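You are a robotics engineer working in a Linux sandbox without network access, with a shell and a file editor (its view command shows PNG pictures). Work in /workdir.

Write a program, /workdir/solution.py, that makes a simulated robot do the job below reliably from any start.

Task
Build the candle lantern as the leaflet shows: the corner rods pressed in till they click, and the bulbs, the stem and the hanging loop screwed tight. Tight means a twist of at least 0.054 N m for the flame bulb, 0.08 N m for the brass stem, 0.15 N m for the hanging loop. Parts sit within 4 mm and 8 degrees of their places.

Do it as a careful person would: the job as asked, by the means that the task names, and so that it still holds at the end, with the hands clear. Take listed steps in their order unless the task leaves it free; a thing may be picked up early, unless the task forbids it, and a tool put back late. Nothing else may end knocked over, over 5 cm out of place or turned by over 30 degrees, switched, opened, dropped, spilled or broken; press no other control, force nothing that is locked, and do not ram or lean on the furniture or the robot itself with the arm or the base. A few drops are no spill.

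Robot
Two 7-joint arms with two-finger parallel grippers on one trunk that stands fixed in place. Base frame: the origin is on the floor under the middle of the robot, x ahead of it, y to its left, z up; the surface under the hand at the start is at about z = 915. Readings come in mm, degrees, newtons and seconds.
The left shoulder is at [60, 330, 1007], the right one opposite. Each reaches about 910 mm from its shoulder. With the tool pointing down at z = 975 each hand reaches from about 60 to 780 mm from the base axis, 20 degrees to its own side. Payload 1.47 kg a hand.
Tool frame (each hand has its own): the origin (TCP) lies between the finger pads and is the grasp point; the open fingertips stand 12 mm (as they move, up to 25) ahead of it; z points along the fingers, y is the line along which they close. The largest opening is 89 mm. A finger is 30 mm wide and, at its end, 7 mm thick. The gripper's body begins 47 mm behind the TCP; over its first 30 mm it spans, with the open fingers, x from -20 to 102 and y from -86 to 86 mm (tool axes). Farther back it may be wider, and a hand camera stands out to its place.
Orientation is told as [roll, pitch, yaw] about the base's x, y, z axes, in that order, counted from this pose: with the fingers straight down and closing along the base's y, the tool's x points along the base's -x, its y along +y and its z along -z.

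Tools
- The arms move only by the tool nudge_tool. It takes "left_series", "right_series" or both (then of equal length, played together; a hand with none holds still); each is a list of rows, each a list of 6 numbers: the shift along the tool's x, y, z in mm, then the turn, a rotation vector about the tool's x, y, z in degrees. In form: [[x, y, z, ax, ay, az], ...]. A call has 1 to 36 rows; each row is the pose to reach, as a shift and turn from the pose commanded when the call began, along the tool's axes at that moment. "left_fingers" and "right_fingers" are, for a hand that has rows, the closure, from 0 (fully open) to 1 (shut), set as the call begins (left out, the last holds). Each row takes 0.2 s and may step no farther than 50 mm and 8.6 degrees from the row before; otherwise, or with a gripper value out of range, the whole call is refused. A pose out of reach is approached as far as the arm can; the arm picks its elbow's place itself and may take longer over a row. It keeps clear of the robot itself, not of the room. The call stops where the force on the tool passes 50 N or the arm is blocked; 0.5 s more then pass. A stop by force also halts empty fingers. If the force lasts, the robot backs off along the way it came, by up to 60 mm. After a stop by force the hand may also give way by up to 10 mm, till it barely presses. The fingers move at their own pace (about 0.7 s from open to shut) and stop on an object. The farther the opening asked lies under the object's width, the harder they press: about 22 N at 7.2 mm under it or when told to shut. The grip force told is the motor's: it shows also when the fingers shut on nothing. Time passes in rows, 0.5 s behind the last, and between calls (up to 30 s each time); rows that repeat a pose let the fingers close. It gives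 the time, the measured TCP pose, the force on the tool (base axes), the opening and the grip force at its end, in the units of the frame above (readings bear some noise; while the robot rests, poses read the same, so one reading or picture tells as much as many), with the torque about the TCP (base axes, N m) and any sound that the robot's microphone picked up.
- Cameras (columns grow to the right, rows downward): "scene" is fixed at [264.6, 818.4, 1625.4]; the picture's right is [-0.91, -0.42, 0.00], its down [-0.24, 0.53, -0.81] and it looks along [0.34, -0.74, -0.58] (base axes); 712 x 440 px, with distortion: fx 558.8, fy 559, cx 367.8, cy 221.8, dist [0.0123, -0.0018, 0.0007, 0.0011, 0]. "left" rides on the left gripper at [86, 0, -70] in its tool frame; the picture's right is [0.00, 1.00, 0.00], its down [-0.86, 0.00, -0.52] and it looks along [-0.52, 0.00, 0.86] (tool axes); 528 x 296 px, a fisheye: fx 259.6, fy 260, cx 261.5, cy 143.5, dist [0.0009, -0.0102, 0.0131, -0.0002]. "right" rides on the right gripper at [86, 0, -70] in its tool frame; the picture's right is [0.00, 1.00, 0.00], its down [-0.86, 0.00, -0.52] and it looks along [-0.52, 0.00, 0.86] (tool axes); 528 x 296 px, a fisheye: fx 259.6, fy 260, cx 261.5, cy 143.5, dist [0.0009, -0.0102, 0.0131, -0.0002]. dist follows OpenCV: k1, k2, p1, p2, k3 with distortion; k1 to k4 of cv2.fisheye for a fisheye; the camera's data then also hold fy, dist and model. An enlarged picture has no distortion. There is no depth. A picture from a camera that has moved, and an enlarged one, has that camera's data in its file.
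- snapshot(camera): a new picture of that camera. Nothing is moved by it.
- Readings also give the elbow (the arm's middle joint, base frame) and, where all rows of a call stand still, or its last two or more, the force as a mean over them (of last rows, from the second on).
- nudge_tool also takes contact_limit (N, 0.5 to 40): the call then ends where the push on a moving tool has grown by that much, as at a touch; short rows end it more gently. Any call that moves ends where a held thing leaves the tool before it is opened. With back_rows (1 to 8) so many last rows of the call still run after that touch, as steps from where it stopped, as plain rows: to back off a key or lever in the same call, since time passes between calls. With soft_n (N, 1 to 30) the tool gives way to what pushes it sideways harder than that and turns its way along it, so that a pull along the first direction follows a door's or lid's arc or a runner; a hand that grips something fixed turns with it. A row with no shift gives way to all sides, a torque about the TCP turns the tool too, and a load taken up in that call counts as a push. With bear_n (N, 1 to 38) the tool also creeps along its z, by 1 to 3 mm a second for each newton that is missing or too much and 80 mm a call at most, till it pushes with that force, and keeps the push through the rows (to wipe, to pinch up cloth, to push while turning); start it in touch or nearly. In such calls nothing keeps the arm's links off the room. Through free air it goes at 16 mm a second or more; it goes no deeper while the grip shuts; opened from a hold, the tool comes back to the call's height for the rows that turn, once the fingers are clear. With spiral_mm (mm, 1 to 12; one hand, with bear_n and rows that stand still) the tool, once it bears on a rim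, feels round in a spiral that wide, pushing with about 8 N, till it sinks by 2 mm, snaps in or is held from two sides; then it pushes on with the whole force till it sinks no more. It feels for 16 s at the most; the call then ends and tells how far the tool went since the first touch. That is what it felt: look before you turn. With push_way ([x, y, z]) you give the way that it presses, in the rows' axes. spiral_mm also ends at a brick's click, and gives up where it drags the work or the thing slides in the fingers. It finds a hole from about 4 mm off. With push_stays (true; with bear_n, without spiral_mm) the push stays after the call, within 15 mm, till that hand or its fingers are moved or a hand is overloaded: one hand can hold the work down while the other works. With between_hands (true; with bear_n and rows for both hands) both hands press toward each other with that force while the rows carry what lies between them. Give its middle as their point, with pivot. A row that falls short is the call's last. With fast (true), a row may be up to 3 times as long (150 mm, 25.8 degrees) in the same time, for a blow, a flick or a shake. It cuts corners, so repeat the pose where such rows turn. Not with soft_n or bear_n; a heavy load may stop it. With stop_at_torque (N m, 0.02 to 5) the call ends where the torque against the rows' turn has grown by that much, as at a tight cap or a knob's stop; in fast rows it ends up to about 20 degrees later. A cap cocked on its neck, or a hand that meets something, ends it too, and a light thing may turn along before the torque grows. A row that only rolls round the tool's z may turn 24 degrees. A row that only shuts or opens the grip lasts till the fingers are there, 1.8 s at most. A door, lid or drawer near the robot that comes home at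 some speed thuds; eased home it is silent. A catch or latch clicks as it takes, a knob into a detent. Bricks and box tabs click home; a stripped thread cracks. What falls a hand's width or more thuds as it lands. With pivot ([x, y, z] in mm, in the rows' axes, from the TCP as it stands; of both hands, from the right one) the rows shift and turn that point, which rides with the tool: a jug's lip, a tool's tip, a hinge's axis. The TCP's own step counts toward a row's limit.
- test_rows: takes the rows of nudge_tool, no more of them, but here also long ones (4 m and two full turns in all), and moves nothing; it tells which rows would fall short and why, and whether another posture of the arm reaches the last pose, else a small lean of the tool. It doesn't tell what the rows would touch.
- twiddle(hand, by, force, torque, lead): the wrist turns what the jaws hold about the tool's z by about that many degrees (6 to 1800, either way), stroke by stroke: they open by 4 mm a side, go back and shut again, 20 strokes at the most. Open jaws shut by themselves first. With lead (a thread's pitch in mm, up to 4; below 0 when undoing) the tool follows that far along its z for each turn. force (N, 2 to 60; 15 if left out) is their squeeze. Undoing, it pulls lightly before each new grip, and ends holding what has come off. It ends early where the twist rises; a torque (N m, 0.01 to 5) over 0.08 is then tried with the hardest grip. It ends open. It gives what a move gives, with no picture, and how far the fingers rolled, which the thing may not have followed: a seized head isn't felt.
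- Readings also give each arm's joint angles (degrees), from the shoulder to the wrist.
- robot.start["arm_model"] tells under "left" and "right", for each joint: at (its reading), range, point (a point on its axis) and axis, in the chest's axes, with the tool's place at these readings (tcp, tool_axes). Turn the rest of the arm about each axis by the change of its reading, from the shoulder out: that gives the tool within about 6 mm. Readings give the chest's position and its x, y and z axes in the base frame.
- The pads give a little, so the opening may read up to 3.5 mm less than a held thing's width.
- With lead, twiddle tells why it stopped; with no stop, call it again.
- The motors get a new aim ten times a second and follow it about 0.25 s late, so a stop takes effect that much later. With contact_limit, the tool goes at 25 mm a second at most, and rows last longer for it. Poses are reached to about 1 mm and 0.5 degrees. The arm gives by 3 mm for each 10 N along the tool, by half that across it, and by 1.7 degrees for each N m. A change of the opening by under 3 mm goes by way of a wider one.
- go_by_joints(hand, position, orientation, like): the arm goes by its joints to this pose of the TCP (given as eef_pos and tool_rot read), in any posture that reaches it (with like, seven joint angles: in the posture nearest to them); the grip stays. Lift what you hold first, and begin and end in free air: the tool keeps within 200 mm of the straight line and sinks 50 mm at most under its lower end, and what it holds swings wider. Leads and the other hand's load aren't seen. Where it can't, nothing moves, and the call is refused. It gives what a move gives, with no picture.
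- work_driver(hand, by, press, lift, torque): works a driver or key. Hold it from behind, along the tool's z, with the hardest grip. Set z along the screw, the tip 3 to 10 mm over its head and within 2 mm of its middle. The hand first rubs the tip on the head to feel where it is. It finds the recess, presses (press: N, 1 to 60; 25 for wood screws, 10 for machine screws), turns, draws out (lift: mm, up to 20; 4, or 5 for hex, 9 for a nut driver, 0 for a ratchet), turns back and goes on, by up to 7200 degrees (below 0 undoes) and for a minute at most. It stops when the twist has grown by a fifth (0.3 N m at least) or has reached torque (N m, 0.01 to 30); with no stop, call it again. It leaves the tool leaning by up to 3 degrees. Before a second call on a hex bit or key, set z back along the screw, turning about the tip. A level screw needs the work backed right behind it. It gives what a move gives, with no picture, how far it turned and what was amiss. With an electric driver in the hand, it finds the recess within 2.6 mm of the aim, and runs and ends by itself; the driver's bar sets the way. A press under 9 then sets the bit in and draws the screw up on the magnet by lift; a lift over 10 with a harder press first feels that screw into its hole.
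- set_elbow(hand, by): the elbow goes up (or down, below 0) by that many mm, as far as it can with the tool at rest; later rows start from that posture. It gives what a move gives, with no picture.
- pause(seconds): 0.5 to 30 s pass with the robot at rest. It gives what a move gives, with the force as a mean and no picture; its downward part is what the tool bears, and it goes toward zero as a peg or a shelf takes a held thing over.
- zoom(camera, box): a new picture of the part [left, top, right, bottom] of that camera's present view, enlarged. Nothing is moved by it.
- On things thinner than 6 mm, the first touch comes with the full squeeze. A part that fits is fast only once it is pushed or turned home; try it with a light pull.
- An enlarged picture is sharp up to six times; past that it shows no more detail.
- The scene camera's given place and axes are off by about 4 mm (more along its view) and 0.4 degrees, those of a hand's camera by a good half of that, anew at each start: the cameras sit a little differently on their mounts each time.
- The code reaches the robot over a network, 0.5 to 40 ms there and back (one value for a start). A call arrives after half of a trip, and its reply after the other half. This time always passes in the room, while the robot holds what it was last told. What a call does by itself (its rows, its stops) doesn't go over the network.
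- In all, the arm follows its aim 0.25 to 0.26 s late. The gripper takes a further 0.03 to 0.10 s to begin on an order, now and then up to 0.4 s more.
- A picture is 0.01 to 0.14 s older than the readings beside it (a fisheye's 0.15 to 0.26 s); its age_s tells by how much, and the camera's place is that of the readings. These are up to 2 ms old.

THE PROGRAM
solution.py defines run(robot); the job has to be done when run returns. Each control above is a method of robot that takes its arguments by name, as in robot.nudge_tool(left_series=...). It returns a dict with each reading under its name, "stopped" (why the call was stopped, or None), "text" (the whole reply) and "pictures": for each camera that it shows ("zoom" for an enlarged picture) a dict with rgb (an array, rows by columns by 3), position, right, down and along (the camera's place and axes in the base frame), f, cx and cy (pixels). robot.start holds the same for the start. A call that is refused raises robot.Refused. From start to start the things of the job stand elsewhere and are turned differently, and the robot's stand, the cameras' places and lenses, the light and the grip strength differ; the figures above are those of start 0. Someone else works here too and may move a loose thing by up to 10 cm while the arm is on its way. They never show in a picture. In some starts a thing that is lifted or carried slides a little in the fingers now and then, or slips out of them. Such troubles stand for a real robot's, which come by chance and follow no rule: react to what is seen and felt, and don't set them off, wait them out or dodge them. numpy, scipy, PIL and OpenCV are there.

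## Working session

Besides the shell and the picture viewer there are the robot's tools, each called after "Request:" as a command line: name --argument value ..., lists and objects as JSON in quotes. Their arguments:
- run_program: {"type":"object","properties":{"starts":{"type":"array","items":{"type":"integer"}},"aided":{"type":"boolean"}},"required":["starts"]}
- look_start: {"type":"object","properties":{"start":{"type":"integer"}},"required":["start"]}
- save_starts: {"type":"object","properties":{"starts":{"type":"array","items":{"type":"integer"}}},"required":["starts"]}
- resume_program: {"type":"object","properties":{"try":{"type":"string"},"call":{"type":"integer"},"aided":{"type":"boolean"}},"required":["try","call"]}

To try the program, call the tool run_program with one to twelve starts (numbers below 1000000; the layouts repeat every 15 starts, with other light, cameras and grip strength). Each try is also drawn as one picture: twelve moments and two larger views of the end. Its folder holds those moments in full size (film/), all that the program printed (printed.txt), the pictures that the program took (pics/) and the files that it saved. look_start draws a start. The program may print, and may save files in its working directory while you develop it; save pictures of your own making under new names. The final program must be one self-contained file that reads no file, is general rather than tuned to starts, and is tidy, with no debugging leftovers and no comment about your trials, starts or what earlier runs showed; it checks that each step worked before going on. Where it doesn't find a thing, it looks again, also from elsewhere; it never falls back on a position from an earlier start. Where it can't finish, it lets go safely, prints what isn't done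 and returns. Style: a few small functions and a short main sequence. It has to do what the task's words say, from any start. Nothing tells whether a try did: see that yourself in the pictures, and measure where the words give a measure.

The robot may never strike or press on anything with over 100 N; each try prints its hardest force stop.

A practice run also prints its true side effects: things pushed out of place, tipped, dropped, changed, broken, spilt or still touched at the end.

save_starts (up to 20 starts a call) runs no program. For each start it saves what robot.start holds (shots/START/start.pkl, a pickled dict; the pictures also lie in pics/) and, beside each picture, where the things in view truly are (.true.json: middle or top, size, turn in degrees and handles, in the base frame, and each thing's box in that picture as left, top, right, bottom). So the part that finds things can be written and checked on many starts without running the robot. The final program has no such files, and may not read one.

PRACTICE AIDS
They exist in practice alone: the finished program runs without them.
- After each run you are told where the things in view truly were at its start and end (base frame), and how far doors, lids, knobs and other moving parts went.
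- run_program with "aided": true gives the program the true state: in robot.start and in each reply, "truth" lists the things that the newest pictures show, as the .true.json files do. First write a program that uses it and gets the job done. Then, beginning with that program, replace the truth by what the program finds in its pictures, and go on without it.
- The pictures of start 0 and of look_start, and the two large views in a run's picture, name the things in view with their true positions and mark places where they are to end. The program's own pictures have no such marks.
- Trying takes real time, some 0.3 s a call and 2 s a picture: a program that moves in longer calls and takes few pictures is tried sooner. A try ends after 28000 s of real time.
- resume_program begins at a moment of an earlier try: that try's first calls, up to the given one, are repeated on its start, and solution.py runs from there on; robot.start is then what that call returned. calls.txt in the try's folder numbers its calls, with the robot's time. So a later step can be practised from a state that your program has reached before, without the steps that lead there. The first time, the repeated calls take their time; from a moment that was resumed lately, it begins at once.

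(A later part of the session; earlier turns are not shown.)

```bash
cd /workdir; cat src/a_head.py src/d_room.py src/e_hand.py
```

```text
"""Builds the candle lantern of the leaflet with two arms. Lengths are in mm, angles in degrees, poses 4 x 4 matrices."""
import functools
import itertools
import re
from dataclasses import dataclass

import cv2
import numpy as np
from scipy import ndimage
from scipy.spatial.transform import Rotation

inv, norm = np.linalg.inv, np.linalg.norm
UP = np.array([0.0, 0.0, 1.0])
TABLE = 915.0


# ---------------------------------------------------------------- poses

def frame(origin=(0, 0, 0), turn=(0, 0, 0)):
    """The pose with this origin and this rotation vector."""
    pose = np.eye(4)
    pose[:3, :3] = Rotation.from_rotvec(turn, degrees=True).as_matrix()
    pose[:3, 3] = origin
    return pose


def shift(x=0.0, y=0.0, z=0.0):
    return frame((x, y, z))


def spin(x=0.0, y=0.0, z=0.0):
    return frame(turn=(x, y, z))


def twist(pose):
    """The six numbers of a pose: its origin and its rotation vector."""
    return np.r_[pose[:3, 3], Rotation.from_matrix(pose[:3, :3]).as_rotvec(degrees=True)]


def carry(pose, points):
    return np.asarray(points, float) @ pose[:3, :3].T + pose[:3, 3]


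def unit(vectors):
    return vectors / np.maximum(norm(vectors, axis=-1, keepdims=True), 1e-9)


def bearing(vector):
    return np.degrees(np.arctan2(vector[1], vector[0]))


def wrap(angle, period=360.0):
    return (angle + period / 2) % period - period / 2


def lean(pose):
    """The angle between a pose's z and the vertical."""
    return np.degrees(np.arccos(np.clip(pose[2, 2], -1, 1)))


def moved(pose, step, pivot):
    """The pose after a shift and a turn (six numbers, base axes) about a point."""
    return frame(pivot + step[:3], step[3:]) @ shift(*-pivot) @ pose


# ---------------------------------------------------------------- room for the hands

class Thing:
    """A shape at a pose. One with a host moves with it. `screwed` is the angle that it has been turned into its thread."""

    def __init__(self, shape, pose, host=None):
        self.shape, self.host, self.failed_grasps = shape, host, []
        self.pose, self.screwed, self.tight, self.in_the_way = pose, 0.0, False, False

    @property
    def pose(self):
        return self.host.pose @ self.seat if self.host else self.seat

    @pose.setter
    def pose(self, pose):
        self.seat = inv(self.host.pose) @ pose if self.host else pose

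    def __iter__(self):
        return iter((self.shape, self.pose))

    @property
    def middle(self):
        return carry(self.pose, self.shape.middle)

    @property
    def bottom(self):
        return carry(self.pose, self.shape.cloud)[:, 2].min()

    @property
    def lying(self):
        return lean(self.pose) > 50

    @property
    def root(self):
        return self.host.root if self.host else self


class Relief:
    """The heights of the things on the table, widened by each of the gaps."""
    CELL, CORNER, SIZE = 2.0, np.array([100.0, -700.0]), (480, 700)
    GAPS = (2, 4, 6, 9, 12, 16, 22, 30)

    def __init__(self, things):
        heights = np.zeros(self.SIZE, np.float32)
        for shape, pose in things:
            points = carry(pose, shape.cloud)
            np.maximum.at(heights, self.cells(points), points[:, 2])
        self.layers = [cv2.dilate(heights, cv2.getStructuringElement(cv2.MORPH_ELLIPSE, (gap + 1 | 1,) * 2)) + gap for gap in self.GAPS]

    def cells(self, points):
        return tuple(np.clip(((points[:, :2] - self.CORNER) / self.CELL).astype(int), 0, np.subtract(self.SIZE, 1)).T)

    def top(self, points):
        """The greatest height under the points."""
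        return self.layers[0][self.cells(np.atleast_2d(points))].max() - self.GAPS[0]

    def gap(self, points):
        """How far the points keep from all things."""
        cells, clear = self.cells(points), -1
        for gap, layer in zip(self.GAPS, self.layers):
            if (points[:, 2] < layer[cells]).any() or points[:, 2].min() < TABLE + 1:
                break
            clear = gap
        return clear

    def rise(self, points):
        """How far the points have to go up to keep the widest gap, and to pass over any small part that is not known."""
        return max((self.layers[-1][self.cells(points)] - points[:, 2]).max(), TABLE + 78 - points[:, 2].min(), 0)


def fingertip(opening):
    """How far the fingertips stand ahead of the TCP."""
    return np.interp(opening, (0, 13, 31, 53, 89), (24, 25, 24.5, 22, 12))


@functools.cache
def gripper(opening):
    """The shape of the fingers at an opening, in the tool frame."""
    tip, pad = fingertip(opening), opening / 2
    elbow = [np.interp(opening, (0, 13, 31, 53, 89), values) for values in ((51, 58, 66, 74, 86), (-42, -43, -47, -55, -70))]
    finger = [block((-15.5, pad, tip - 41), (15.5, pad + 7, tip)), block((-8, pad, tip - 41), (8, pad + 13.5, tip - 10)),
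              block((-14, pad, tip - 55), (14, pad + 16, tip - 36)), block((-14, elbow[0] - 25, elbow[1] - 25), (14, elbow[0], elbow[1] + 5)),
              *[wire((x, pad + 8, tip - 45), (x, elbow[0] - 8, elbow[1] - 3), 8, GREY) for x in (-7, 7)]]
    return Shape("fingers", [solid.at(spin(z=turn)) for turn in (0, 180) for solid in finger])


class Fingertips:
    """The straight pieces of the open fingertips' outline, as the hand's own camera sees it (tool frame)."""
    ONE = np.array([[(14.65, 52.63, 2.3), (14.65, 52.63, 10.3)], [(14.65, 47.5, 11.3), (14.65, 51.4, 11.3)],
                    [(10.25, 44.45, 10.44), (-10.95, 44.45, 10.44)], [(-13.99, 44.45, 7.3), (-13.99, 44.45, -13.7)]])
    LINES, middle, radius = np.concatenate([ONE, ONE * (1, -1, 1)]), np.zeros(3), 30

    @classmethod
    def outline(cls, pose, _eye, count):
        start, end = carry(pose, cls.LINES).transpose(1, 0, 2)
        return np.concatenate(np.linspace(start, end, count // 8)), np.tile(unit(end - start), (count // 8, 1))


HAND_BODY = Shape("hand", [
    block((-25, -52, -80), (25, 52, -47)), block((-38, -52, -160), (38, 52, -75)), block((-58, -18, -122), (-30, 18, -80)),
    block((70, -17, -104), (114, 17, -60)), block((30, -17, -135), (80, 17, -85)), Solid(tube(46, -290, -160), GREY)])
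BALL = unit(np.array(list(itertools.product((-1, -0.4, 0.4, 1), (-1, -0.4, 0.4, 1), (-1, -0.4, 0.3)))))


def aimed(point, heading, tilt=0.0):
    """The tool pose at a point, with the camera toward the heading and the fingers tilted that way."""
    return frame(point, (0, 0, heading)) @ spin(x=180) @ spin(y=tilt)


class Arm:
    """Where an arm can go and what room it takes."""
    UPPER, FORE, WRIST, CRANK, FOLDED = 297.6, 351.2, 246.8, 76.0, 140.0

    def __init__(self, shoulder):
        self.shoulder = np.array(shoulder, float)

    def wrist(self, pose):
        behind = pose[:3, 3] - self.WRIST * pose[:3, 2]
        home = self.shoulder - behind
        return behind + self.CRANK * unit(home - (home @ pose[:3, 2]) * pose[:3, 2])

    def slack(self, pose):
        """How much farther the arm could stretch."""
        return self.UPPER + self.FORE - norm(self.wrist(pose) - self.shoulder)

    def bearings(self, pose):
        """The tool's lean as a rotation vector, and the camera's heading: its azimuth plus the last joint's turn."""
        swing = Rotation.align_vectors(pose[:3, 2], -UP)[0]
        azimuth = bearing(pose[:3, 3] - self.WRIST * pose[:3, 2] - self.shoulder)
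        return swing.as_rotvec(degrees=True), azimuth, wrap(bearing(swing.inv().apply(pose[:3, 0])) - azimuth)

    def links(self, pose):
        """Points on the forearm, which bulges sideways at the wrist."""
        wrist = self.wrist(pose)
        span, along = min(norm(wrist - self.shoulder), self.UPPER + self.FORE), unit(wrist - self.shoulder)
        part = (span ** 2 + self.UPPER ** 2 - self.FORE ** 2) / (2 * span)
        elbow = self.shoulder + part * along + np.sqrt(max(self.UPPER ** 2 - part ** 2, 0)) * unit(UP - along[2] * along)
        centres, hinge = np.linspace(wrist, elbow, 9), unit(np.cross(wrist - elbow, pose[:3, 2]))
        centres = np.concatenate([centres, centres[:4] + 45 * hinge, centres[:4] - 45 * hinge])
        return (centres[:, None] + 48 * BALL).reshape(-1, 3)

    def bulk(self, pose, opening):
        """Points on the fingers, the hand and the arm."""
        return np.concatenate([carry(pose, gripper(round(opening)).skin[::2]), carry(pose, HAND_BODY.skin), self.links(pose)])

    def leaned(self, pose, slack=12.0, pivot=None):
        """The pose, with the fingers leaned outward (about the TCP or a pivot) as far as the arm needs to reach it."""
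        pivot = pose[:3, 3] if pivot is None else pivot
        axis = unit(np.cross(pivot - self.shoulder, UP))
        for angle in range(0, 70, 2):
            result = moved(pose, np.r_[0, 0, 0, angle * axis], pivot)
            if self.slack(result) >= slack:
                break
        return result

    def between(self, start, end):
        """Poses along the straight way between two, turning the way that the last joint allows."""
        leans, azimuths, windings = zip(self.bearings(start), self.bearings(end))
        headings = np.add(azimuths, windings)
        turn = abs(headings[1] - headings[0]) + norm(leans[1] - leans[0])
        count = int(max(norm(end[:3, 3] - start[:3, 3]) / 20, turn / 4)) + 2
        return [frame(point, swing) @ aimed((0, 0, 0), heading) for point, swing, heading
                in zip(np.linspace(start[:3, 3], end[:3, 3], count), np.linspace(*leans, count), np.linspace(*headings, count))]

    def route(self, start, end, relief, bulk):
        """A way from one pose to another: up, across clear of all things, and down. `bulk` gives the points that move."""
        poses = self.between(start, end)
        heights = np.array([pose[2, 3] for pose in poses])
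        for number, pose in enumerate(poses):
            while (rise := relief.rise(bulk(self.leaned(shift(z=heights[number] - pose[2, 3]) @ pose)))) > 1 and heights[number] < TABLE + 520:
                heights[number] += min(rise + 1, 25)
        heights = ndimage.maximum_filter1d(heights, 3)
        heights = np.minimum(np.maximum.accumulate(heights), np.maximum.accumulate(heights[::-1])[::-1])
        way = [shift(z=height - pose[2, 3]) @ pose for height, pose in zip(heights, poses)]
        up, down = (np.linspace(a, b, int(abs(a[2, 3] - b[2, 3]) / 20) + 2)[1:-1] for a, b in ((start, way[0]), (way[-1], end)))
        return [self.leaned(pose, min(12.0, self.slack(start), self.slack(end))) for pose in (*up, *way, *down)] + [end]


def paced(start, poses, stride=45.0, turn=8.0):
    """Evenly spaced poses along a way, near enough to each other for the rows of a call."""
    poses = [start, *poses]
    steps = [twist(inv(a) @ b) for a, b in zip(poses, poses[1:])]
    marks = np.cumsum([0] + [max(norm(step[:3]) / stride, norm(step[3:]) / turn) + 1e-9 for step in steps])
    result = []
    for mark in np.linspace(0, marks[-1], int(marks[-1]) + 2)[1:]:
        number = min(np.searchsorted(marks, mark) - 1, len(steps) - 1)
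        part = steps[number] * (mark - marks[number]) / (marks[number + 1] - marks[number])
        result.append(poses[number] @ frame(part[:3], part[3:]))
    return result


# ---------------------------------------------------------------- hands

class Trouble(Exception):
    """A step did not work. `missing` is a thing that has to be looked for."""

    def __init__(self, text, missing=None):
        super().__init__(text)
        self.missing = missing


CAMERA = frame((86, 0, -70)) @ spin(y=-31.15) @ spin(z=90)
LENS_SIZE = np.array([528, 296])


class Hand(Arm):
    """An arm with its gripper and its camera. `load` is the thing it holds by `grasp`, with its pose in the tool frame, `origin` that
    thing where it was taken, and `seats` where it may go. `aim` is where the tool has been told to be, which it reaches with some scatter."""

    def __init__(self, bench, side):
        super().__init__(np.add(bench.reading["arm_model"][side]["point"][0], bench.reading["chest position"]))
        self.bench, self.side, self.camera = bench, side, CAMERA
        self.aim, self.load, self.grasp, self.origin, self.seats = self.pose, None, None, None, []
        given = bench.reading["pictures"][side]
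        self.lens, self.lens_centre = given["f"], np.array([given["cx"], given["cy"]])

    def read(self, name):
        return np.array(self.bench.reading[f"{self.side}_{name}"], float)

    @property
    def pose(self):
        pose = frame(self.read("eef_pos"))
        pose[:3, :3] = Rotation.from_euler("xyz", self.read("tool_rot"), degrees=True).as_matrix() * (-1, 1, -1)
        return pose

    @property
    def opening(self):
        return float(self.read("opening"))

    @property
    def dropped(self):
        """Whether the load has left the fingers."""
        return bool(self.load) and (self.read("grip_force") < 5 or self.opening < self.grasp.width - 5)

    def act(self, name, **arguments):
        """Uses one of the robot's own controls on this hand."""
        reply = self.bench.call(name, hand=self.side, **arguments)
        self.aim = self.pose
        return reply

    def follow(self, poses, opening=None, **options):
        """Plays the poses as rows; tells why the hand stopped, if it did."""
        if opening is not None:
            options[f"{self.side}_fingers"] = float(np.interp(opening, (0, 12.7, 31.2, 52.7, 89), (1, 0.85, 0.65, 0.4, 0)))
        for part in np.array_split(np.array(poses), (len(poses) + 35) // 36):
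            rows = [twist(inv(self.aim) @ pose).tolist() for pose in part]
            reply = self.bench.call("nudge_tool", **{f"{self.side}_series": rows}, **options)
            miss, yielding = twist(inv(part[-1]) @ self.pose), "bear_n" in options
            stop = reply["stopped"] or ("it fell short" if norm(miss) > 14 and not yielding else None)
            lasting = np.interp(norm(miss[:3]), (1, 2.5), (0.4, 1))
            self.aim = self.pose if stop or yielding else part[-1] @ frame(lasting * miss[:3], 0.6 * miss[3:])
            if self.dropped:
                raise Trouble(f"the {self.load.shape.name} slipped out of the fingers")
            if stop:
                break
        return stop

    def slide(self, goal, stride=45.0, **options):
        return self.follow(paced(self.aim, [goal], stride), **options)

    def settle(self, goal, tries=3):
        """Corrects the pose till the TCP, or the foot of the held thing, is well at the goal."""
        foot = self.load.pose[:, 3] if self.load else (0, 0, 0, 1)
        for _ in range(tries):
            if norm(((self.pose - goal) @ foot)[:3] * (1, 1, 0.4)) < 0.8 and norm(twist(inv(goal) @ self.pose)[3:]) < 0.6:
                break
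            self.slide(goal, 20)

    def descend(self, goal, force=5.0, stride=5.0):
        """Moves gently toward a pose till it meets something; gives how far above the pose it ends."""
        self.slide(goal, stride, contact_limit=force)
        return self.pose[2, 3] - goal[2, 3]

    def press(self, force, rows, **options):
        """Pushes straight down with a force."""
        self.follow([self.aim] * rows, bear_n=force, push_way=(-self.aim[2, :3]).tolist(), **options)

    def lift(self, height, stride=20.0):
        self.slide(self.leaned(shift(z=height) @ self.aim, 4), stride)

    def grip(self, opening):
        self.follow([self.aim] * 2, opening)

    def travel(self, goal, opening=None):
        """Goes to a pose over all that stands on the table."""
        def bulk(pose):
            held = [carry(pose @ self.load.pose, self.load.shape.cloud)] if self.load else []
            return np.concatenate([self.bulk(pose, max(self.opening, opening or 0)), *held])

        self.bench.clear_for(self)
        stop = self.follow(paced(self.aim, self.route(self.aim, goal, Relief(self.bench.things), bulk)) + [goal] * 2, opening)
        if abs(self.read("joint angles")[2]) > 20:
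            self.bench.call("set_elbow", hand=self.side, by=200)
            self.follow([self.aim] * 2)
        if stop:
            raise Trouble(f"the {self.side} hand was stopped on its way: {stop}")

    def park(self):
        """Goes up and aside, out of the other hand's way."""
        side = np.sign(self.shoulder[1])
        goal = aimed(self.shoulder + (230, 150 * side, 250), 30 * side)
        if norm(goal[:3, 3] - self.pose[:3, 3]) > 20:
            self.bench.at_work = self
            self.travel(goal)

    def look(self, point, radius):
        """An enlarged picture of a ball round a point."""
        x, y, z = carry(inv(self.pose @ CAMERA), point)
        middle = self.lens_centre + self.lens * np.arctan2(np.hypot(x, y), z) * unit(np.array([x, y]))
        middle, half = np.clip(middle, 25, LENS_SIZE - 25), self.lens * np.arctan(radius / norm([x, y, z]))
        box = np.clip([middle - half, middle + half], 0, LENS_SIZE).astype(int)
        data = self.bench.call("zoom", camera=self.side, box=box.ravel().tolist())["pictures"]["zoom"]
        return Picture(data, self.pose @ self.camera, [(gripper(round(self.opening)), self.pose)])

    def view(self, point, radius, winding, tilt, distance):
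        """Brings the camera of the empty hand to a distance from a point, or as near as there is room, and takes a picture."""
        point, relief = np.array(point, float), Relief(self.bench.things)
        heading = bearing(point - self.shoulder) + winding
        for distance in range(distance, distance + 300, 20):
            camera = carry(aimed((0, 0, 0), heading, tilt) @ CAMERA, (0, 0, distance))
            goal = self.leaned(aimed(point - camera, heading, tilt), pivot=point)
            if not relief.rise(self.bulk(goal, 89)):
                break
        self.travel(goal, 89)
        return self.look(point, radius)


class Bench:
    """The robot and what is known of the table: fixtures, loose parts and the lantern as far as it is built."""

    def __init__(self, robot):
        self.robot, self.reading, self.clicks, self.surveys = robot, dict(robot.start), 0, 0
        self.fixtures, self.loose, self.lantern = [], [], []
        self.hands, self.at_work = [Hand(self, "left"), Hand(self, "right")], None

    @property
    def things(self):
        return self.fixtures + self.loose + self.lantern

    def besides(self, *things):
        return [thing for thing in self.things if thing not in things]

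    def stock(self, shape):
        return [thing for thing in self.loose if thing.shape is shape]

    def built(self, shape):
        return [thing for thing in self.lantern if thing.shape is shape]

    def nearest(self, point):
        return min(self.hands, key=lambda hand: norm(hand.shoulder - point))

    def call(self, name, **arguments):
        try:
            reply = getattr(self.robot, name)(**arguments)
        except self.robot.Refused as refusal:
            raise Trouble(f"the robot refused {name}: {refusal}") from refusal
        self.reading.update(reply)
        self.clicks += bool(re.search("heard:.*(snap|click)", reply["text"]))
        trace(self, name, arguments, reply)  #DBG
        return reply

    def clear_for(self, hand):
        """Makes the room over the table free for one hand."""
        if self.at_work is not hand:
            self.hands[hand is self.hands[0]].park()
            self.at_work = hand
```

```bash
cd /workdir; cat src/h_pick.py
```

```text
# ---------------------------------------------------------------- taking and placing

@dataclass
class Grasp:
    """How a part is held: its width, the height on it where the pads close, how far the fingertips reach past that,
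    the lowest height that they may reach, and the room to each side of the open fingers."""
    width: float
    waist: float
    depth: float
    floor: float = 2.0
    room: float = 6.0


GRASPS = {BASE: Grasp(12, 40, 14), SPACER: Grasp(29, 15, 10), CROSS: Grasp(26, 24, 8, 16, 4.5), SLEEVE: Grasp(22, 32, 12),
          BULB: Grasp(23.5, 26, 9), ROD: Grasp(12, 116, 16, room=8), STEM: Grasp(14, 132, 10, room=8), TOP: Grasp(28, 57, 4, 53),
          ROSETTE: Grasp(35, 5, 4, 1.0), LOOP: Grasp(6, 33, 11, room=10)}
ACROSS_RING = Grasp(33.5, 31, 8, 1.0)
SHALLOW = 10.0
PECKS = [[(0, 0), *[(radius * np.cos(angle), radius * np.sin(angle)) for angle in np.radians(angles)], (0, 0)]
         for radius, angles in ((1.7, (0, 180, 60, 240, 120, 300)), (1.7, (90, 270, 30, 210, 150, 330)), (3.1, range(0, 360, 30)))]


def grasp_for(thing):
    return ACROSS_RING if thing.shape is LOOP and thing.lying else GRASPS[thing.shape]


def grasp_pose(thing, heading, tilt):
    """The tool pose that holds a thing; heading and tilt are counted in the thing's own frame."""
    def kept_above(floor, pose):
        return shift(z=max(floor - carry(pose, [(-15.5, 0, tip), (15.5, 0, tip)])[:, 2].min(), 0)) @ pose

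    grasp = grasp_for(thing)
    pose, tip = aimed((0, 0, grasp.waist), heading, tilt), fingertip(grasp.width)
    pose = kept_above(grasp.floor, pose @ shift(np.clip(24 * (thing.pose @ pose)[2, 0], -8, 8), 0, grasp.depth - tip))
    return kept_above(max(thing.bottom, TABLE) + min(grasp.floor, 2), thing.pose @ pose)


def ways_to_hold(thing):
    """The headings and tilts in which the fingers may close on a thing."""
    if not thing.lying:
        return itertools.product(range(0, 360, thing.shape.period or 15), (0, 6, -6, 12, -12, 20, -20, 28, -28, 36, -36, 45, 55))
    upward, tilts = bearing(thing.pose[2, :2]), [tilt for tilt in (40, 50, 60, 75, 90, 105, 120, 135) if tilt > lean(thing.pose) - 58]
    return [(upward + turn, sign * tilt) for turn, sign in ((0, -1), (180, 1)) for tilt in tilts]


def ease(hand, pose, opening, lift, relief, own=None):
    """How comfortably a hand works at a pose: mostly the gap that it keeps. Below zero it is at its limit, and at -1 it cannot.
    The fingertips may come close to what the `own` relief shows."""
    slack = min(hand.slack(shift(z=lift) @ pose), hand.slack(pose), norm(hand.wrist(pose) - hand.shoulder) - hand.FOLDED)
    winding = hand.bearings(pose)[2]
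    if slack < 0 or abs(winding) > 155 or pose[2, 2] > 0.1:
        return -1.0
    points = hand.bulk(pose, opening)
    ahead = carry(inv(pose), points)[:, 2] > fingertip(opening) - 30
    gap = min(relief.gap(points), 16) if own is None else min(relief.gap(points), own.gap(points[~ahead]) + 4, 16)
    return min(gap, slack / 7 - 1) if gap < 0 or slack < 7 else 2 + gap + min(slack, 40) / 20 - abs(winding) / 100


def best_seating(hand, load, grasp, seats, lift, reliefs):
    """The handiest tool pose that puts a load on one of the seats, in any turn that fits: (ease, pose, seat's number)."""
    angles = range(0, 360, load.shape.period or 15)
    goals = [(seat @ spin(z=angle) @ inv(load.pose), number) for number, seat in enumerate(seats) for angle in angles]
    return max(((ease(hand, goal, grasp.width + 10, lift, *reliefs), goal, number) for goal, number in goals), key=lambda item: item[0])


def plan(bench, things, seats, lift, host=None, obstacles=None):
    """The best way to take one of the things to one of the seats: (merit, hand, thing, heading, tilt). Lying things go first."""
    options, placing = [(-1.0, None, None, 0, 0)], {}
    for thing in things:
        grasp, others = grasp_for(thing), obstacles or bench.besides(thing)
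        at_pick = Relief(others), Relief([thing])
        at_seat = Relief([other for other in others if other is not host]), Relief([host] if host else [])
        for hand, (heading, tilt) in itertools.product(bench.hands, ways_to_hold(thing)):
            pose, way = grasp_pose(thing, heading, tilt), (hand, tilt, thing.lying)
            taking = ease(hand, pose, grasp.width + 2 * grasp.room, 45, *at_pick)
            if taking > 0 and way not in placing:
                placing[way] = best_seating(hand, Thing(thing.shape, inv(pose) @ thing.pose), grasp, seats, lift, at_seat)[0]
            if taking > 0 and placing[way] > 0:
                merit = 40 - 100 / (2 + taking) - 60 / (2 + placing[way]) - min(abs(tilt), 80 + abs(tilt) / 9) / 6 - 2 * bool(tilt)
                failures = sum(norm(twist(inv(pose) @ failed)[3:]) < 40 for failed in thing.failed_grasps)
                options.append((max(merit, 0.1) * 0.7 ** failures, hand, thing, heading, tilt))
    return max(options, key=lambda option: option[0] + 25 * bool(option[2] and option[2].lying))


def locate(hand, thing, reach=12.0):
    """Measures a loose thing's pose anew from where the hand is."""
    others = [other for other in hand.bench.besides(thing) if norm(other.middle - thing.middle) < 250]
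    picture = hand.look(thing.middle, thing.shape.radius + reach + 5)
    tipping = 1.5 if thing.shape in (ROD, STEM) else 0
    pose, _ = pin_down(thing.shape, thing.pose, picture, reach, others)
    pose, share = fit(thing.shape, pose, [picture], (3, 3, 0.7 * thing.lying, tipping, tipping, 3), others=others)
    log("locate", thing.shape.name, pose, round(share, 2), pose[:2, 3] - thing.pose[:2, 3], show=(picture, [(thing.shape, pose)]))  #DBG
    if share < 0.45:
        raise Trouble(f"the {thing.shape.name} is not where it was", thing)
    thing.pose = pose


def close_on(hand, thing, goal):
    """Lowers the open fingers to the goal and shuts them; tells whether they hold the thing. For a flat one they feel for the table."""
    grasp = grasp_for(thing)
    past, gentleness = (6, 3) if grasp.floor < 2 else (0, 5)
    above = hand.descend(shift(z=-past) @ goal, force=gentleness, stride=gentleness) - past
    log(" at grasp", round(above, 1), hand.read("ft_force"))  #DBG
    if above > 4.5:
        return False
    hand.settle(shift(z=above + 2.5 if past else max(above - 0.5, 0)) @ goal, 2)
    hand.grip(max(grasp.width - 10, 0))
    return abs(hand.opening - grasp.width) < 4 and hand.read("grip_force") > 10


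def take(bench, things, seats, lift, host=None):
    """Looks at one of the loose things from close by, grips it so that it can go to one of the seats, and lifts it. Gives the hand."""
    merit, hand, thing, heading, tilt = plan(bench, things, seats, lift, host)
    log("plan", things[0].shape.name, round(merit, 1), hand and hand.side, heading, tilt, thing and thing.pose)  #DBG
    if not hand:
        raise Trouble(f"no hand can take the {things[0].shape.name} to its place", things[0])
    grasp = grasp_for(thing)
    opening, planned = grasp.width + 2 * grasp.room, grasp_pose(thing, heading, tilt)
    above = carry(thing.pose, thing.shape.cloud)[:, 2].max() - carry(planned, (0, 0, fingertip(opening)))[2] + 15.5 * abs(planned[2, 0]) + 6
    thing.failed_grasps.append(planned)
    hand.travel(hand.leaned(shift(z=above + 25) @ planned), max(opening, 60))
    locate(hand, thing)
    if not thing.shape.period:
        heading = bearing(thing.pose[:3, :3].T @ planned[:3, :3] @ spin(y=-tilt)[:3, 0])
    goal, way = grasp_pose(thing, heading, tilt), UP if thing.lying else thing.pose[:3, 2]
    hand.slide(hand.leaned(shift(*above * way / way[2]) @ goal, 4), opening=opening)
    hand.settle(shift(*min(above, 45) * way / way[2]) @ goal)
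    if not close_on(hand, thing, goal):
        log("no grip", hand.opening, hand.read("grip_force"), hand.pose[:3, 3] - goal[:3, 3])  #DBG
        hand.grip(opening)
        raise Trouble(f"the fingers did not close on the {thing.shape.name}")
    grip = inv(hand.pose) @ thing.pose
    log("took", thing.shape.name, hand.side, round(tilt), "o", hand.opening, "g", hand.read("grip_force"), grip[:3, 3])  #DBG
    grip[1, 3] -= carry(grip, (0, 0, grasp.waist))[1]
    hand.load, hand.grasp, hand.origin, hand.seats = Thing(thing.shape, grip), grasp, thing, seats
    bench.loose.remove(thing)
    thing.failed_grasps.pop()
    hand.lift(45, 12)
    return hand


def measure_load(hand, pictures):
    """Finds how the held thing sits in the fingers now: it may have slid or swung between the pads, and a bulb may have rolled.
    Held by its flat sides, the loop is seen edge-on, where a slide and a shift across look alike, so it is taken to slide only;
    these sides, which look like the pads beside them, are left out."""
    def attempt(slide, turns, leeway):
        poses = [moved(shift(*slide * axis) @ held, np.r_[0, 0, 0, axes[:, :2] @ turn], waist) for turn in turns]
        pose = snap(shape, poses, pictures[:1], [axis, across][:1 + shifts], 4 + leeway / 3, 1, pads)
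        return fit(shape, pose, pictures, ((1 + leeway) * shifts, 0.3, 1 + leeway, 2.5 if shape is BULB else 0.7, leeway, 0.5), axes, waist, pads)

    shape, held = hand.load.shape, hand.pose @ hand.load.pose
    axis, waist = held[:3, 2], carry(held, (0, 0, hand.grasp.waist))
    shifts, pads = (False, [(gripper(4), hand.pose)]) if hand.grasp is GRASPS[LOOP] else (True, [])
    across = unit(np.cross(hand.pose[:3, 1], axis))
    axes = np.c_[across, np.cross(axis, across), axis]
    turns = list(itertools.product(range(-15, 16, 3), range(-12, 13, 3))) if shape is BULB else [(0, swing) for swing in np.arange(-12, 12.1, 1.5)]
    pose, share = attempt(0, [(0, 0)], 1)
    slid = max((attempt(slide, turns, 3) for slide in range(7, -30, -7)), key=lambda item: item[1])
    if slid[1] > max(share + 0.04, 0.55):
        log(" slid?", round(share, 2), round(slid[1], 2), np.r_[axes.T @ (carry(pose, (0, 0, hand.grasp.waist)) - waist), axes.T @ twist(pose @ inv(held))[3:]])  #DBG
        pose, share = slid
    log("load", shape.name, np.r_[axes.T @ (carry(pose, (0, 0, hand.grasp.waist)) - waist), axes.T @ twist(pose @ inv(held))[3:]], round(share, 2), pose, show=(pictures[0], [(shape, pose)]))  #DBG
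    if share > 0.4:
        hand.load.pose = inv(hand.pose) @ pose


def ensemble(host, things):
    """One shape for a host with the parts that sit on it."""
    parts = [solid.at(thing.seat) for thing in things if thing.host is host for solid in thing.shape.solids]
    return Shape(host.shape.name, host.shape.solids + parts, host.shape.period)


def locate_host(hand, host, point, pictures):
    """Measures the pose of the lantern's base or cross anew, so that it is most exact at a point of that host.
    The cross can only turn on the base."""
    lantern, load = hand.bench.lantern, [(hand.load.shape, hand.pose @ hand.load.pose)] if hand.load else []
    sight, others = ensemble(host, lantern), [thing for thing in lantern if host not in (thing, thing.host)] + load
    pose, _ = pin_down(sight, host.pose, pictures[0], 7, others)
    pose, share = fit(sight, pose, pictures, (3, 3, 0, 0, 0, 2), others=others)
    if share < 0.35:
        log("no host", sight.name, pose, round(share, 2), show=(pictures[0], [(sight, pose)], others))  #DBG
        raise Trouble(f"the {host.shape.name} is not where it was", host.root)
    gaps = [norm(solid.edges[:, 0] - point, axis=1).min() for solid in sight.solids]
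    near, others = Shape("seat", [solid for solid, gap in zip(sight.solids, gaps) if gap < min(gaps) + 22]), [(sight, pose), *others]
    exact = snap(near, [pose], pictures[:1], np.eye(3)[:2], 3, 0.5, others)
    exact, local = fit(near, exact, pictures[:1], (2, 2, 0, 0, 0, 0), others=others, spans=(1.6, 1.0, 0.7, 0.5))
    log("host", sight.name, pose, round(share, 2), twist(inv(host.pose) @ pose)[[0, 1, 5]], "local", (exact - pose)[:2, 3], round(local, 2), show=(pictures[0], [(near, exact)], others))  #DBG
    pose = exact if local > 0.55 else pose
    host.root.pose = shift(*(pose - host.pose)[:3, 3]) @ host.root.pose
    host.pose = pose


def line_up(hand, host, seats, entry, hover):
    """Carries the held thing over one of the seats on the host and looks at both. Gives the tool pose that seats it, and the seat."""
    bench, shape = hand.bench, hand.load.shape
    reliefs = Relief(bench.besides(host)), Relief([host])
    comfort, goal, number = best_seating(hand, hand.load, hand.grasp, [host.pose @ seat for seat in seats], entry + 8, reliefs)
    if comfort <= -1:
        raise Trouble(f"the {shape.name} cannot be brought to its place as it is held")
    turned_seat = inv(host.pose) @ goal @ hand.load.pose
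    hand.travel(hand.leaned(shift(z=entry + hover) @ goal, 4))
    held, mouth = hand.pose @ hand.load.pose, carry(turned_seat, (0, 0, entry))
    pictures = [hand.look(carry(held, shape.middle), shape.radius + 12), hand.look(carry(host.pose, mouth), host.shape.radius * 0.85)]
    if shape in (ROD, STEM):
        pictures.append(hand.look(held[:3, 3], 40))
    measure_load(hand, pictures if shape in (ROD, STEM) else pictures[:1])
    locate_host(hand, host, mouth, pictures[1:] + pictures[:1])
    target = host.pose @ turned_seat
    if not shape.period:
        target = target @ spin(z=bearing((inv(target) @ hand.pose @ hand.load.pose)[:3, 0]))
    return target @ inv(hand.load.pose), seats[number]


def gauge(hand, goal, entry, aside):
    """Rests the held thing on the rim beside its seat, to feel the height from which it has to sink in. Gives the corrected goal.
    What the camera has got wrong lies mostly along its line of sight."""
    rim = shift(*(aside * goal[:3, 1] + entry * UP)) @ goal
    hand.settle(shift(z=8) @ rim)
    hand.descend(shift(z=-9) @ rim, 3, 3)
    above, sight = ((hand.pose - rim) @ hand.load.pose)[2, 3], unit((goal @ (hand.load.pose - hand.camera))[:3, 3])
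    log(" gauge", above, hand.read("ft_force"))  #DBG
    hand.lift(6, 6)
    way = sight[2] * sight + 0.2 * UP
    return shift(*above * way / way[2]) @ goal


def lower(hand, goal, entry, feel):
    """Lowers the held thing toward its seat and presses it home; gives how far short of the seat it stays.
    With `feel` it feels round for the way in where it lands on a rim."""
    def short():
        return ((hand.pose - goal) @ hand.load.pose)[2, 3]

    def press_on():
        while (before := short()) > 1.5:
            hand.press(12 if entry > SHALLOW else 7, min(int(before / 3) + 5, 36), soft_n=2)
            log(" bear", ((hand.pose - goal) @ hand.load.pose)[:3, 3], hand.read("ft_force"))  #DBG
            if short() > before - 1.5:
                break

    hand.settle(shift(z=entry + 3) @ goal, 5)
    hand.descend(shift(z=-4) @ goal)
    log(" down", ((hand.pose - goal) @ hand.load.pose)[:3, 3], hand.read("ft_force"))  #DBG
    press_on()
    if feel and short() > entry - 5:
        hand.press(12, 3, spiral_mm=4)
        log(" spiral", ((hand.pose - goal) @ hand.load.pose)[:3, 3], hand.read("ft_force"))  #DBG
        press_on()
    return short()


def insert(hand, goal, entry, pecks):
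    """Puts the held thing on its seat, trying a little to each side where it does not go in; tells whether it did."""
    highest, clicks = 0.0, hand.bench.clicks
    for x, y in pecks:
        log(" peck", x, y) if x or y else None  #DBG
        short = lower(hand, shift(x, y) @ goal, entry, feel=entry > SHALLOW and not (x or y))
        if abs(short) < 2.3 or entry > SHALLOW and (short < np.clip(highest - 3, 3, 5) or hand.bench.clicks > clicks):
            return True
        highest = max(highest, short)
        hand.lift(max(entry - short, 0) + 11, 12)
    return False


def let_go(hand):
    """Opens the fingers and draws the hand back."""
    hand.load = None
    hand.grip(hand.grasp.width + 10)
    hand.lift(50)


def set_down(hand, pose):
    """Puts the held thing at a pose on the table, or back into its rack."""
    bench, thing = hand.bench, hand.origin
    comfort, goal, _ = best_seating(hand, hand.load, hand.grasp, [pose], 45, [Relief(bench.things)])
    goal = goal if comfort > -1 else pose @ inv(hand.load.pose)
    hand.travel(hand.leaned(shift(z=45) @ goal, 4))
    if thing.shape in (ROD, STEM) and lean(pose) < 8:
        landed = any(insert(hand, goal, 31, pecks) for pecks in PECKS)
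    else:
        hand.settle(shift(z=15) @ goal)
        landed = hand.descend(shift(z=-6) @ goal, np.clip(4 - hand.read("ft_force")[2], 4, 20), 4) < 13
    if not landed:
        raise Trouble(f"the {thing.shape.name} met something where it was to be put down")
    log("set down", thing.shape.name, hand.pose @ hand.load.pose, hand.read("ft_force"))  #DBG
    thing.pose = goal @ hand.load.pose
    bench.loose.append(thing)
    let_go(hand)


def move(bench, thing, site):
    """Moves a loose thing to another place on the table."""
    hand = take(bench, [thing], [site], 45)
    set_down(hand, site)
    locate(hand, thing)
```

```bash
cd /workdir; cat src/i_steps.py
```

```text
# ---------------------------------------------------------------- screwing

@dataclass
class Thread:
    """How far a part sinks and turns till it is tight, the twist that it needs and gets (N m), the height of the TCP on it,
    and how far beside the thread it rests on a rim."""
    sink: float
    angle: float
    needs: float
    gets: float
    height: float
    rim: float


def come_over(bench, thing, height, opening):
    """Brings an upright hand round a part of the lantern, its TCP at a height on the part's axis. Gives the hand."""
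    def goal():
        point = carry(thing.pose, (0, 0, height))
        azimuth = bearing(point - hand.shoulder)
        return aimed(point, azimuth + (wrap(bearing(thing.pose[:3, 0]) - azimuth - 10, 180) + 10 if thing.shape is LOOP else 0))

    point = carry(thing.pose, (0, 0, height + 25))
    hand = max(bench.hands, key=lambda hand: min(hand.slack(aimed(point, 0)), 30) + 5 * (hand is bench.at_work))
    clear = thing.shape.high[2] - height + fingertip(opening) + 5
    hand.travel(hand.leaned(shift(z=clear + 10) @ goal(), 4), opening)
    locate_host(hand, thing.host, thing.seat[:3, 3], [hand.look(thing.middle, 0.85 * thing.host.shape.radius)])
    hand.settle(hand.leaned(shift(z=clear) @ goal(), 4))
    if hand.descend(goal()) > 4:
        raise Trouble(f"the fingers met something beside the {thing.shape.name}")
    hand.settle(goal())
    return hand


def twiddle(hand, thread):
    """Screws a round part in; gives the angle turned, and whether it ended tight."""
    turned = 0.0
    for _ in range(4):
        text = hand.act("twiddle", by=thread.angle + 200, force=15, torque=thread.gets, lead=min(360 * thread.sink / thread.angle, 4))["text"]
        turned += sum(abs(float(angle)) for angle in re.findall(r"fingers rolled: (-?[\d.]+)", text))
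        slipped = re.search(r"slip, at about ([\d.]+)", text)
        if "stopped:" in text:
            return turned, "rose to the torque" in text or bool(slipped and float(slipped[1]) > 1.2 * thread.needs)
    return turned, False


def cinch(hand, torque):
    """Turns on in steps, as far as the wrist can, till the twist is reached as the mean of some readings; tells whether it was."""
    for _ in range(30):
        held = np.mean([hand.bench.call("pause", seconds=0.5)[f"{hand.side}_moment"][2] for _ in range(8)])
        log("  twist", round(held, 3), hand.pose, hand.opening, hand.read("ft_force"))  #DBG
        if held > torque or hand.bearings(hand.pose)[2] < -120:
            break
        hand.slide(hand.aim @ spin(z=np.clip((torque - held) / 0.005, 4, 20)))
    return held > torque


def wind(hand, thread):
    """Screws a flat part in by half turns, the fingers opening wide between them; gives the angle turned, and whether it ended tight."""
    def roll(angle, step, **options):
        return hand.follow([hand.aim @ spin(z=part) for part in np.linspace(0, angle, int(abs(angle) / step) + 2)[1:]], **options)

    start, turned, tight = hand.aim[:3, 3], 0.0, False
    for _ in range(18):
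        hand.grip(0)
        if hand.opening < 3:
            break
        winding = hand.bearings(hand.pose)[2]
        stop = roll(winding + 80, 5.5, stop_at_torque=0.1)
        log("stroke", stop and stop[:60], round(turned), hand.pose, hand.read("ft_force"), hand.read("moment"))  #DBG
        tight = bool(stop) and cinch(hand, thread.gets)
        turned += winding - hand.bearings(hand.pose)[2]
        if tight:
            break
        hand.grip(50)
        roll(-180, 20)
        hand.settle(aimed(start - UP * thread.sink * turned / thread.angle, bearing(hand.pose[:3, 0])))
    hand.grip(50)
    return turned, tight


def fallen(bench, thing):
    """Counts a part of the lantern as loose again, and gives the trouble to raise."""
    bench.lantern.remove(thing)
    bench.loose.append(Thing(thing.shape, thing.pose))
    return Trouble(f"the {thing.shape.name} fell off the lantern", bench.loose[-1])


def tighten(bench, thing, thread):
    """Screws a part that stands in its thread tight. One that jams early is screwed out again."""
    hand = come_over(bench, thing, thread.height, 50 if thing.shape is LOOP else GRASPS[thing.shape].width + 16)
    turned, tight = (wind if thing.shape is LOOP else twiddle)(hand, thread)
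    thing.screwed += turned
    thing.seat = thing.seat @ spin(z=-turned)
    log("tight", thing.shape.name, tight, thing.screwed)  #DBG
    if not tight:
        raise Trouble(f"the {thing.shape.name} did not come tight") if thing.screwed else fallen(bench, thing)
    if thing.screwed < 0.5 * thread.angle:
        if thing.shape is not LOOP:
            hand.act("twiddle", by=-thing.screwed - 30, force=15, torque=2 * thread.gets, lead=-360 * thread.sink / thread.angle)
            thing.screwed = 0.0
        raise Trouble(f"the {thing.shape.name} jammed in its thread")
    thing.seat, thing.tight = thing.seat @ shift(z=-thread.sink), True
    hand.lift(55)


# ---------------------------------------------------------------- the steps

@dataclass
class Step:
    """A step of the leaflet: the part, what it goes on, its seats there, how deep it goes in, and its thread if it has one."""
    shape: Shape
    host: Shape
    seats: list
    entry: float
    thread: Thread = None


def raised(places, height):
    return [place @ shift(z=height) for place in places]


CANDLE_STEPS = [Step(SPACER, BASE, [shift(z=9)], 62), Step(CROSS, BASE, [shift(z=31)], 40), Step(SLEEVE, CROSS, raised(SOCKETS, 15), 45),
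                Step(BULB, CROSS, raised(SOCKETS, 55.2), 5, Thread(6, 880, 0.054, 0.1, 40, 6.7))]
CAGE_STEPS = [Step(ROD, BASE, raised(CORNERS, 14.7), 16), Step(STEM, BASE, [shift(z=63.8)], 7, Thread(3.8, 1450, 0.08, 0.12, 147, 5.3)),
              Step(TOP, BASE, [shift(z=165.8)], 38)]
CROWN_STEPS = [Step(ROSETTE, BASE, [shift(z=226)], 18), Step(LOOP, BASE, [shift(z=237.6)], 5.1, Thread(4, 1550, 0.15, 0.21, 46, 7))]


def free_sites(thing, others, cost, gap, step):
    """The thing's pose, as it stands or lies, at the places where it keeps a gap from the others: cheapest first, turned in steps."""
    relief, cloud = Relief(others), carry(thing.pose, thing.shape.cloud)
    layer = relief.layers[Relief.GAPS.index(gap)]
    here = np.r_[thing.middle[:2], thing.bottom]
    within = 180 if thing.lying else thing.shape.period / 2
    turns = [spin(z=angle) @ shift(*-here) for angle in sorted(np.arange(-within, within, step), key=abs) or [0]]
    places = [np.array([x, y, TABLE]) for x, y in itertools.product(range(350, 640, 5), range(-250, 400, 5))]
    for place in sorted(places, key=lambda place: cost(place) + 0.1 * norm(place - here)):
        for turn in turns:
            points = carry(shift(*place) @ turn, cloud[::3])
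            if points[:, 0].min() > 310 and layer[relief.cells(points)].max() < TABLE:
                yield shift(*place) @ turn @ thing.pose
    raise Trouble(f"there is no free place for the {thing.shape.name}")


def spans(bench, place):
    """How far a place is from the left and from the right shoulder."""
    return [norm((place - hand.shoulder)[:2]) for hand in bench.hands]


def relocate(bench, thing, centre, merit=lambda site: 30, least=0, enough=20):
    """Moves a part to a place near the shoulders and away from the lantern's centre, if one has more than the least merit."""
    def cost(place):
        return 3 * max(240 - norm((place - centre)[:2]), 0) + max(min(spans(bench, place)) - 480, 0)

    best, sites = None, []
    for site in free_sites(thing, bench.besides(thing), cost, 30, 45):
        if all(norm(twist(inv(site) @ other)) > 40 for other in sites):
            sites.append(site)
            if (gain := min(merit(site), plan(bench, [thing], [site], 45)[0])) > least + 2:
                least, best = gain, site
            if least > max(enough, 20) or len(sites) == 16:
                break
    if best is not None:
        move(bench, thing, best)


def place_base(bench):
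    """Sets the base where an upright hand can reach the top of the finished lantern. If no such place is free, one is cleared."""
    def cost(place):
        left, right = spans(bench, place)
        return 3 * max(min(left, right) - 520, 0) + max(right - 560, 0) + 0.5 * max(left - 560, 0)

    def best_site(*ignored):
        return next(free_sites(base, bench.besides(base, *ignored), cost, 12, 9))

    base, small = bench.stock(BASE)[0], [thing for thing in bench.loose if thing.shape in SMALL_PARTS]
    if min(spans(bench, base.middle)) > 530:
        if min(spans(bench, best_site()[:3, 3])) > 545:
            site = best_site(*small)
            for thing in small:
                if Relief([thing]).gap(carry(shift(z=3) @ site, BASE.cloud)) < 12:
                    relocate(bench, thing, site[:3, 3])
        move(bench, base, best_site())
    base.pose = frame((*base.pose[:2, 3], TABLE), bearing(base.pose[:3, 0]) * UP)
    bench.loose.remove(base)
    bench.lantern.append(base)


def make_way(bench, thing):
    """Moves the loose neighbours away that keep the fingers from a part."""
    def merit(*ignored):
        return plan(bench, [thing], [thing.pose], 45, obstacles=bench.besides(thing, *ignored))[0]

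    cloud = carry(shift(z=3) @ thing.pose, thing.shape.cloud)
    gaps = {other: Relief([other]).gap(cloud) for other in bench.loose if other is not thing and other.shape not in (ROD, STEM)}
    neighbours = sorted((other for other in gaps if gaps[other] < 30), key=gaps.get)
    for other in neighbours:
        if merit() < 12 < merit(*neighbours):
            relocate(bench, other, bench.lantern[0].middle)


def make_handy(bench, thing, step, obstacles, enough):
    """Moves a part to a better place where the way from its place to its seat has not enough merit among the obstacles."""
    def merit(pose):
        return plan(bench, [Thing(thing.shape, pose)], seats, step.entry + 8, host, obstacles)[0]

    host = bench.built(step.host)[0]
    seats = [host.pose @ seat for seat in free_seats(bench, step)]
    log("room", thing.shape.name, round(merit(thing.pose), 1), norm(thing.middle - host.middle))  #DBG
    if (now := merit(thing.pose)) < enough:
        relocate(bench, thing, host.middle, merit, now, enough)


def make_room(bench):
    """Moves the parts that go on last, if the cage would keep the hands from them."""
    cage = [Thing(step.shape, bench.lantern[0].pose @ seat) for step in CAGE_STEPS for seat in step.seats]
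    for step in CROWN_STEPS:
        for thing in bench.stock(step.shape):
            make_handy(bench, thing, step, bench.fixtures + bench.lantern + cage, 26.5)


def click_home(hand, clicks):
    """Presses a rod till it has been heard to click; tells whether it has."""
    for force in (12, 15, 18):
        if hand.bench.clicks == clicks:
            hand.press(force, 6, soft_n=2)
    return hand.bench.clicks > clicks


def seat_load(hand, step, host, seats):
    """Puts the held part on one of the seats, looking anew and from another height where it does not go in; gives that seat."""
    clicks = hand.bench.clicks
    for pecks, hover in zip(PECKS, (55, 35, 75) if step.shape is STEM else (22, 40, 30)):
        goal, seat = line_up(hand, host, seats, step.entry, hover)
        if step.thread:
            goal = gauge(hand, goal, step.entry, step.thread.rim)
        if insert(hand, goal, step.entry, pecks) and (step.shape is not ROD or click_home(hand, clicks)):
            return seat
        hand.lift(step.entry + 8)
    raise Trouble(f"the {step.shape.name} did not go into its place")


def seen_in_place(bench, thing):
    """Whether a part is seen on its seat, from where the hand is or else from two other sides."""
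    hand, others, radius = bench.at_work, bench.besides(thing), thing.shape.radius + 30
    for winding in (None, 70, -70):
        picture = hand.look(thing.middle, radius) if winding is None else hand.view(thing.middle, radius, winding, 0, 200)
        pose = snap(thing.shape, [thing.pose], [picture], np.eye(3)[:2], 3, 1, others)
        pose, share = fit(thing.shape, pose, [picture], (2, 2, 2, 2, 2, 3), others=others)
        log("check", thing.shape.name, twist(inv(thing.pose) @ pose), round(share, 2), show=(picture, [(thing.shape, pose)], others))  #DBG
        if share > 0.6:
            return True
    return False


def free_seats(bench, step):
    """The seats of a step that hold no part yet. The loop may start its thread in any turn."""
    seats = [seat for seat in step.seats if all(norm((seat - thing.seat)[:2, 3]) > 10 for thing in bench.built(step.shape))]
    return [seat @ spin(z=angle) for seat in seats for angle in range(0, 180, 20 if step.shape is LOOP else 180)]


def add_part(bench, step):
    """Puts one part of a step on a free seat; gives it as built in."""
    host, seats, parts = bench.built(step.host)[0], free_seats(bench, step), supply(bench, step.shape)
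    for thing in [thing for thing in parts if thing.lying or len(parts) == 1]:
        make_way(bench, thing)
        make_handy(bench, thing, step, bench.besides(thing), 19 if thing.lying else 0)
    parts, places = supply(bench, step.shape), [host.pose @ seat for seat in seats]
    hand = take(bench, [thing for thing in parts if thing.in_the_way] or parts, places, step.entry + 8, host)
    seat = seat_load(hand, step, host, seats)
    turn = bearing((inv(host.pose @ seat) @ hand.pose @ hand.load.pose)[:3, 0]) if step.shape is LOOP else 0
    thing = Thing(step.shape, host.pose @ seat @ spin(z=turn), host)
    bench.lantern.append(thing)
    let_go(hand)
    if not seen_in_place(bench, thing):
        if search(bench, Thing(thing.shape, thing.pose)):
            raise fallen(bench, thing)
        print(f"The {thing.shape.name} was felt to go into its place, but could not be seen there.")
    return thing


def advance(bench, step):
    """Adds one part of a step and screws it tight if it has a thread. After a trouble it goes on with the part that is not tight."""
    unscrewed = [thing for thing in bench.built(step.shape) if step.thread and not thing.tight]
    thing = unscrewed[0] if unscrewed else add_part(bench, step)
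    if step.thread:
        tighten(bench, thing, step.thread)


def to_do(bench, steps):
    """The steps that are not done, each as often as it has parts left."""
    done = [thing.shape for step in steps for thing in bench.built(step.shape) if thing.tight or not step.thread]
    return [step for step in steps for _ in step.seats[done.count(step.shape):]]


def square_cross(bench):
    """Turns the cross, which has some play on its post, back to the middle of that play."""
    base, cross = bench.lantern[0], bench.built(CROSS)[0]
    for _ in range(3):
        hand = bench.at_work
        picture = hand.view(cross.middle, 100, 0, 0, 260)
        for host in (base, cross):
            locate_host(hand, host, host.shape.high * UP, [picture])
        skew = bearing(cross.seat[:3, 0])
        log("skew", round(skew, 1))  #DBG
        if abs(skew) < 2:
            return
        hand = come_over(bench, min(bench.built(BULB), key=lambda bulb: min(spans(bench, bulb.middle))), 40, 40)
        hand.grip(GRASPS[BULB].width - 4)
        hand.settle(moved(hand.pose, np.array([0, 0, 0, 0, 0, -skew]), cross.middle))
        hand.grip(40)
        hand.lift(55)


def find_dropped(hand):
    """Finds the thing that a hand has just lost: in its old place or on its seat, if it fell from over that, or else round about."""
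    bench, thing, held = hand.bench, hand.origin, hand.pose @ hand.load.pose
    place = min([thing.pose, *hand.seats], key=lambda pose: norm((pose - held)[:2, 3]))
    thing.pose, thing.in_the_way = held, True
    bench.loose.append(thing)
    let_go(hand)
    if norm((place - held)[:2, 3]) < 25:
        guess = Thing(thing.shape, place @ spin(z=bearing((inv(place) @ held)[:3, 0])))
        if inspect(bench, guess, bench.besides(thing), np.clip((held - place)[2, 3], 20, 64)):
            thing.pose = guess.pose
            return
    recover(bench, thing)


def empty_hands(bench):
    """Puts back what a hand still holds, finds what it has lost, and draws the hand up."""
    for hand in bench.hands:
        if hand.dropped:
            find_dropped(hand)
        elif hand.load:
            set_down(hand, hand.origin.pose)
        elif hand.read("grip_force") > 5:
            hand.grip(hand.opening + 16)
    if bench.at_work and bench.at_work.pose[2, 3] < TABLE + 320:
        bench.at_work.lift(50)


def persist(bench, action, *arguments):
    """Does something; after any trouble it frees the hands, looks for what is missing and tries again."""
    trouble = None
    for _ in range(8):
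        try:
            if trouble:
                print(f"Trying again: {trouble}.")
                empty_hands(bench)
                if trouble.missing:
                    recover(bench, trouble.missing)
            return action(bench, *arguments)
        except Trouble as latest:
            log("TROUBLE", latest)  #DBG
            trouble = latest
    raise trouble


def carry_out(bench, steps):
    while left := to_do(bench, steps):
        persist(bench, advance, left[0])


def retire(bench):
    """Lets go safely and takes both hands away."""
    empty_hands(bench)
    for hand in sorted(bench.hands, key=lambda hand: hand is not bench.at_work):
        hand.park()


def run(robot):
    bench = Bench(robot)
    try:
        persist(bench, take_stock)
        persist(bench, place_base)
        persist(bench, make_room)
        carry_out(bench, CANDLE_STEPS)
        persist(bench, square_cross)
        for step in CROWN_STEPS:
            persist(bench, supply, step.shape)
        persist(bench, make_room)
        carry_out(bench, CAGE_STEPS + CROWN_STEPS)
        print("The lantern is built.")
    except Trouble as trouble:
        left = [step.shape.name for step in to_do(bench, CANDLE_STEPS + CAGE_STEPS + CROWN_STEPS)]
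        print(f"Gave up: {trouble}. Not done: {', '.join(left)}.")
    try:
        persist(bench, retire)
    except Trouble as trouble:
        print(f"The hands are not clear: {trouble}.")
```

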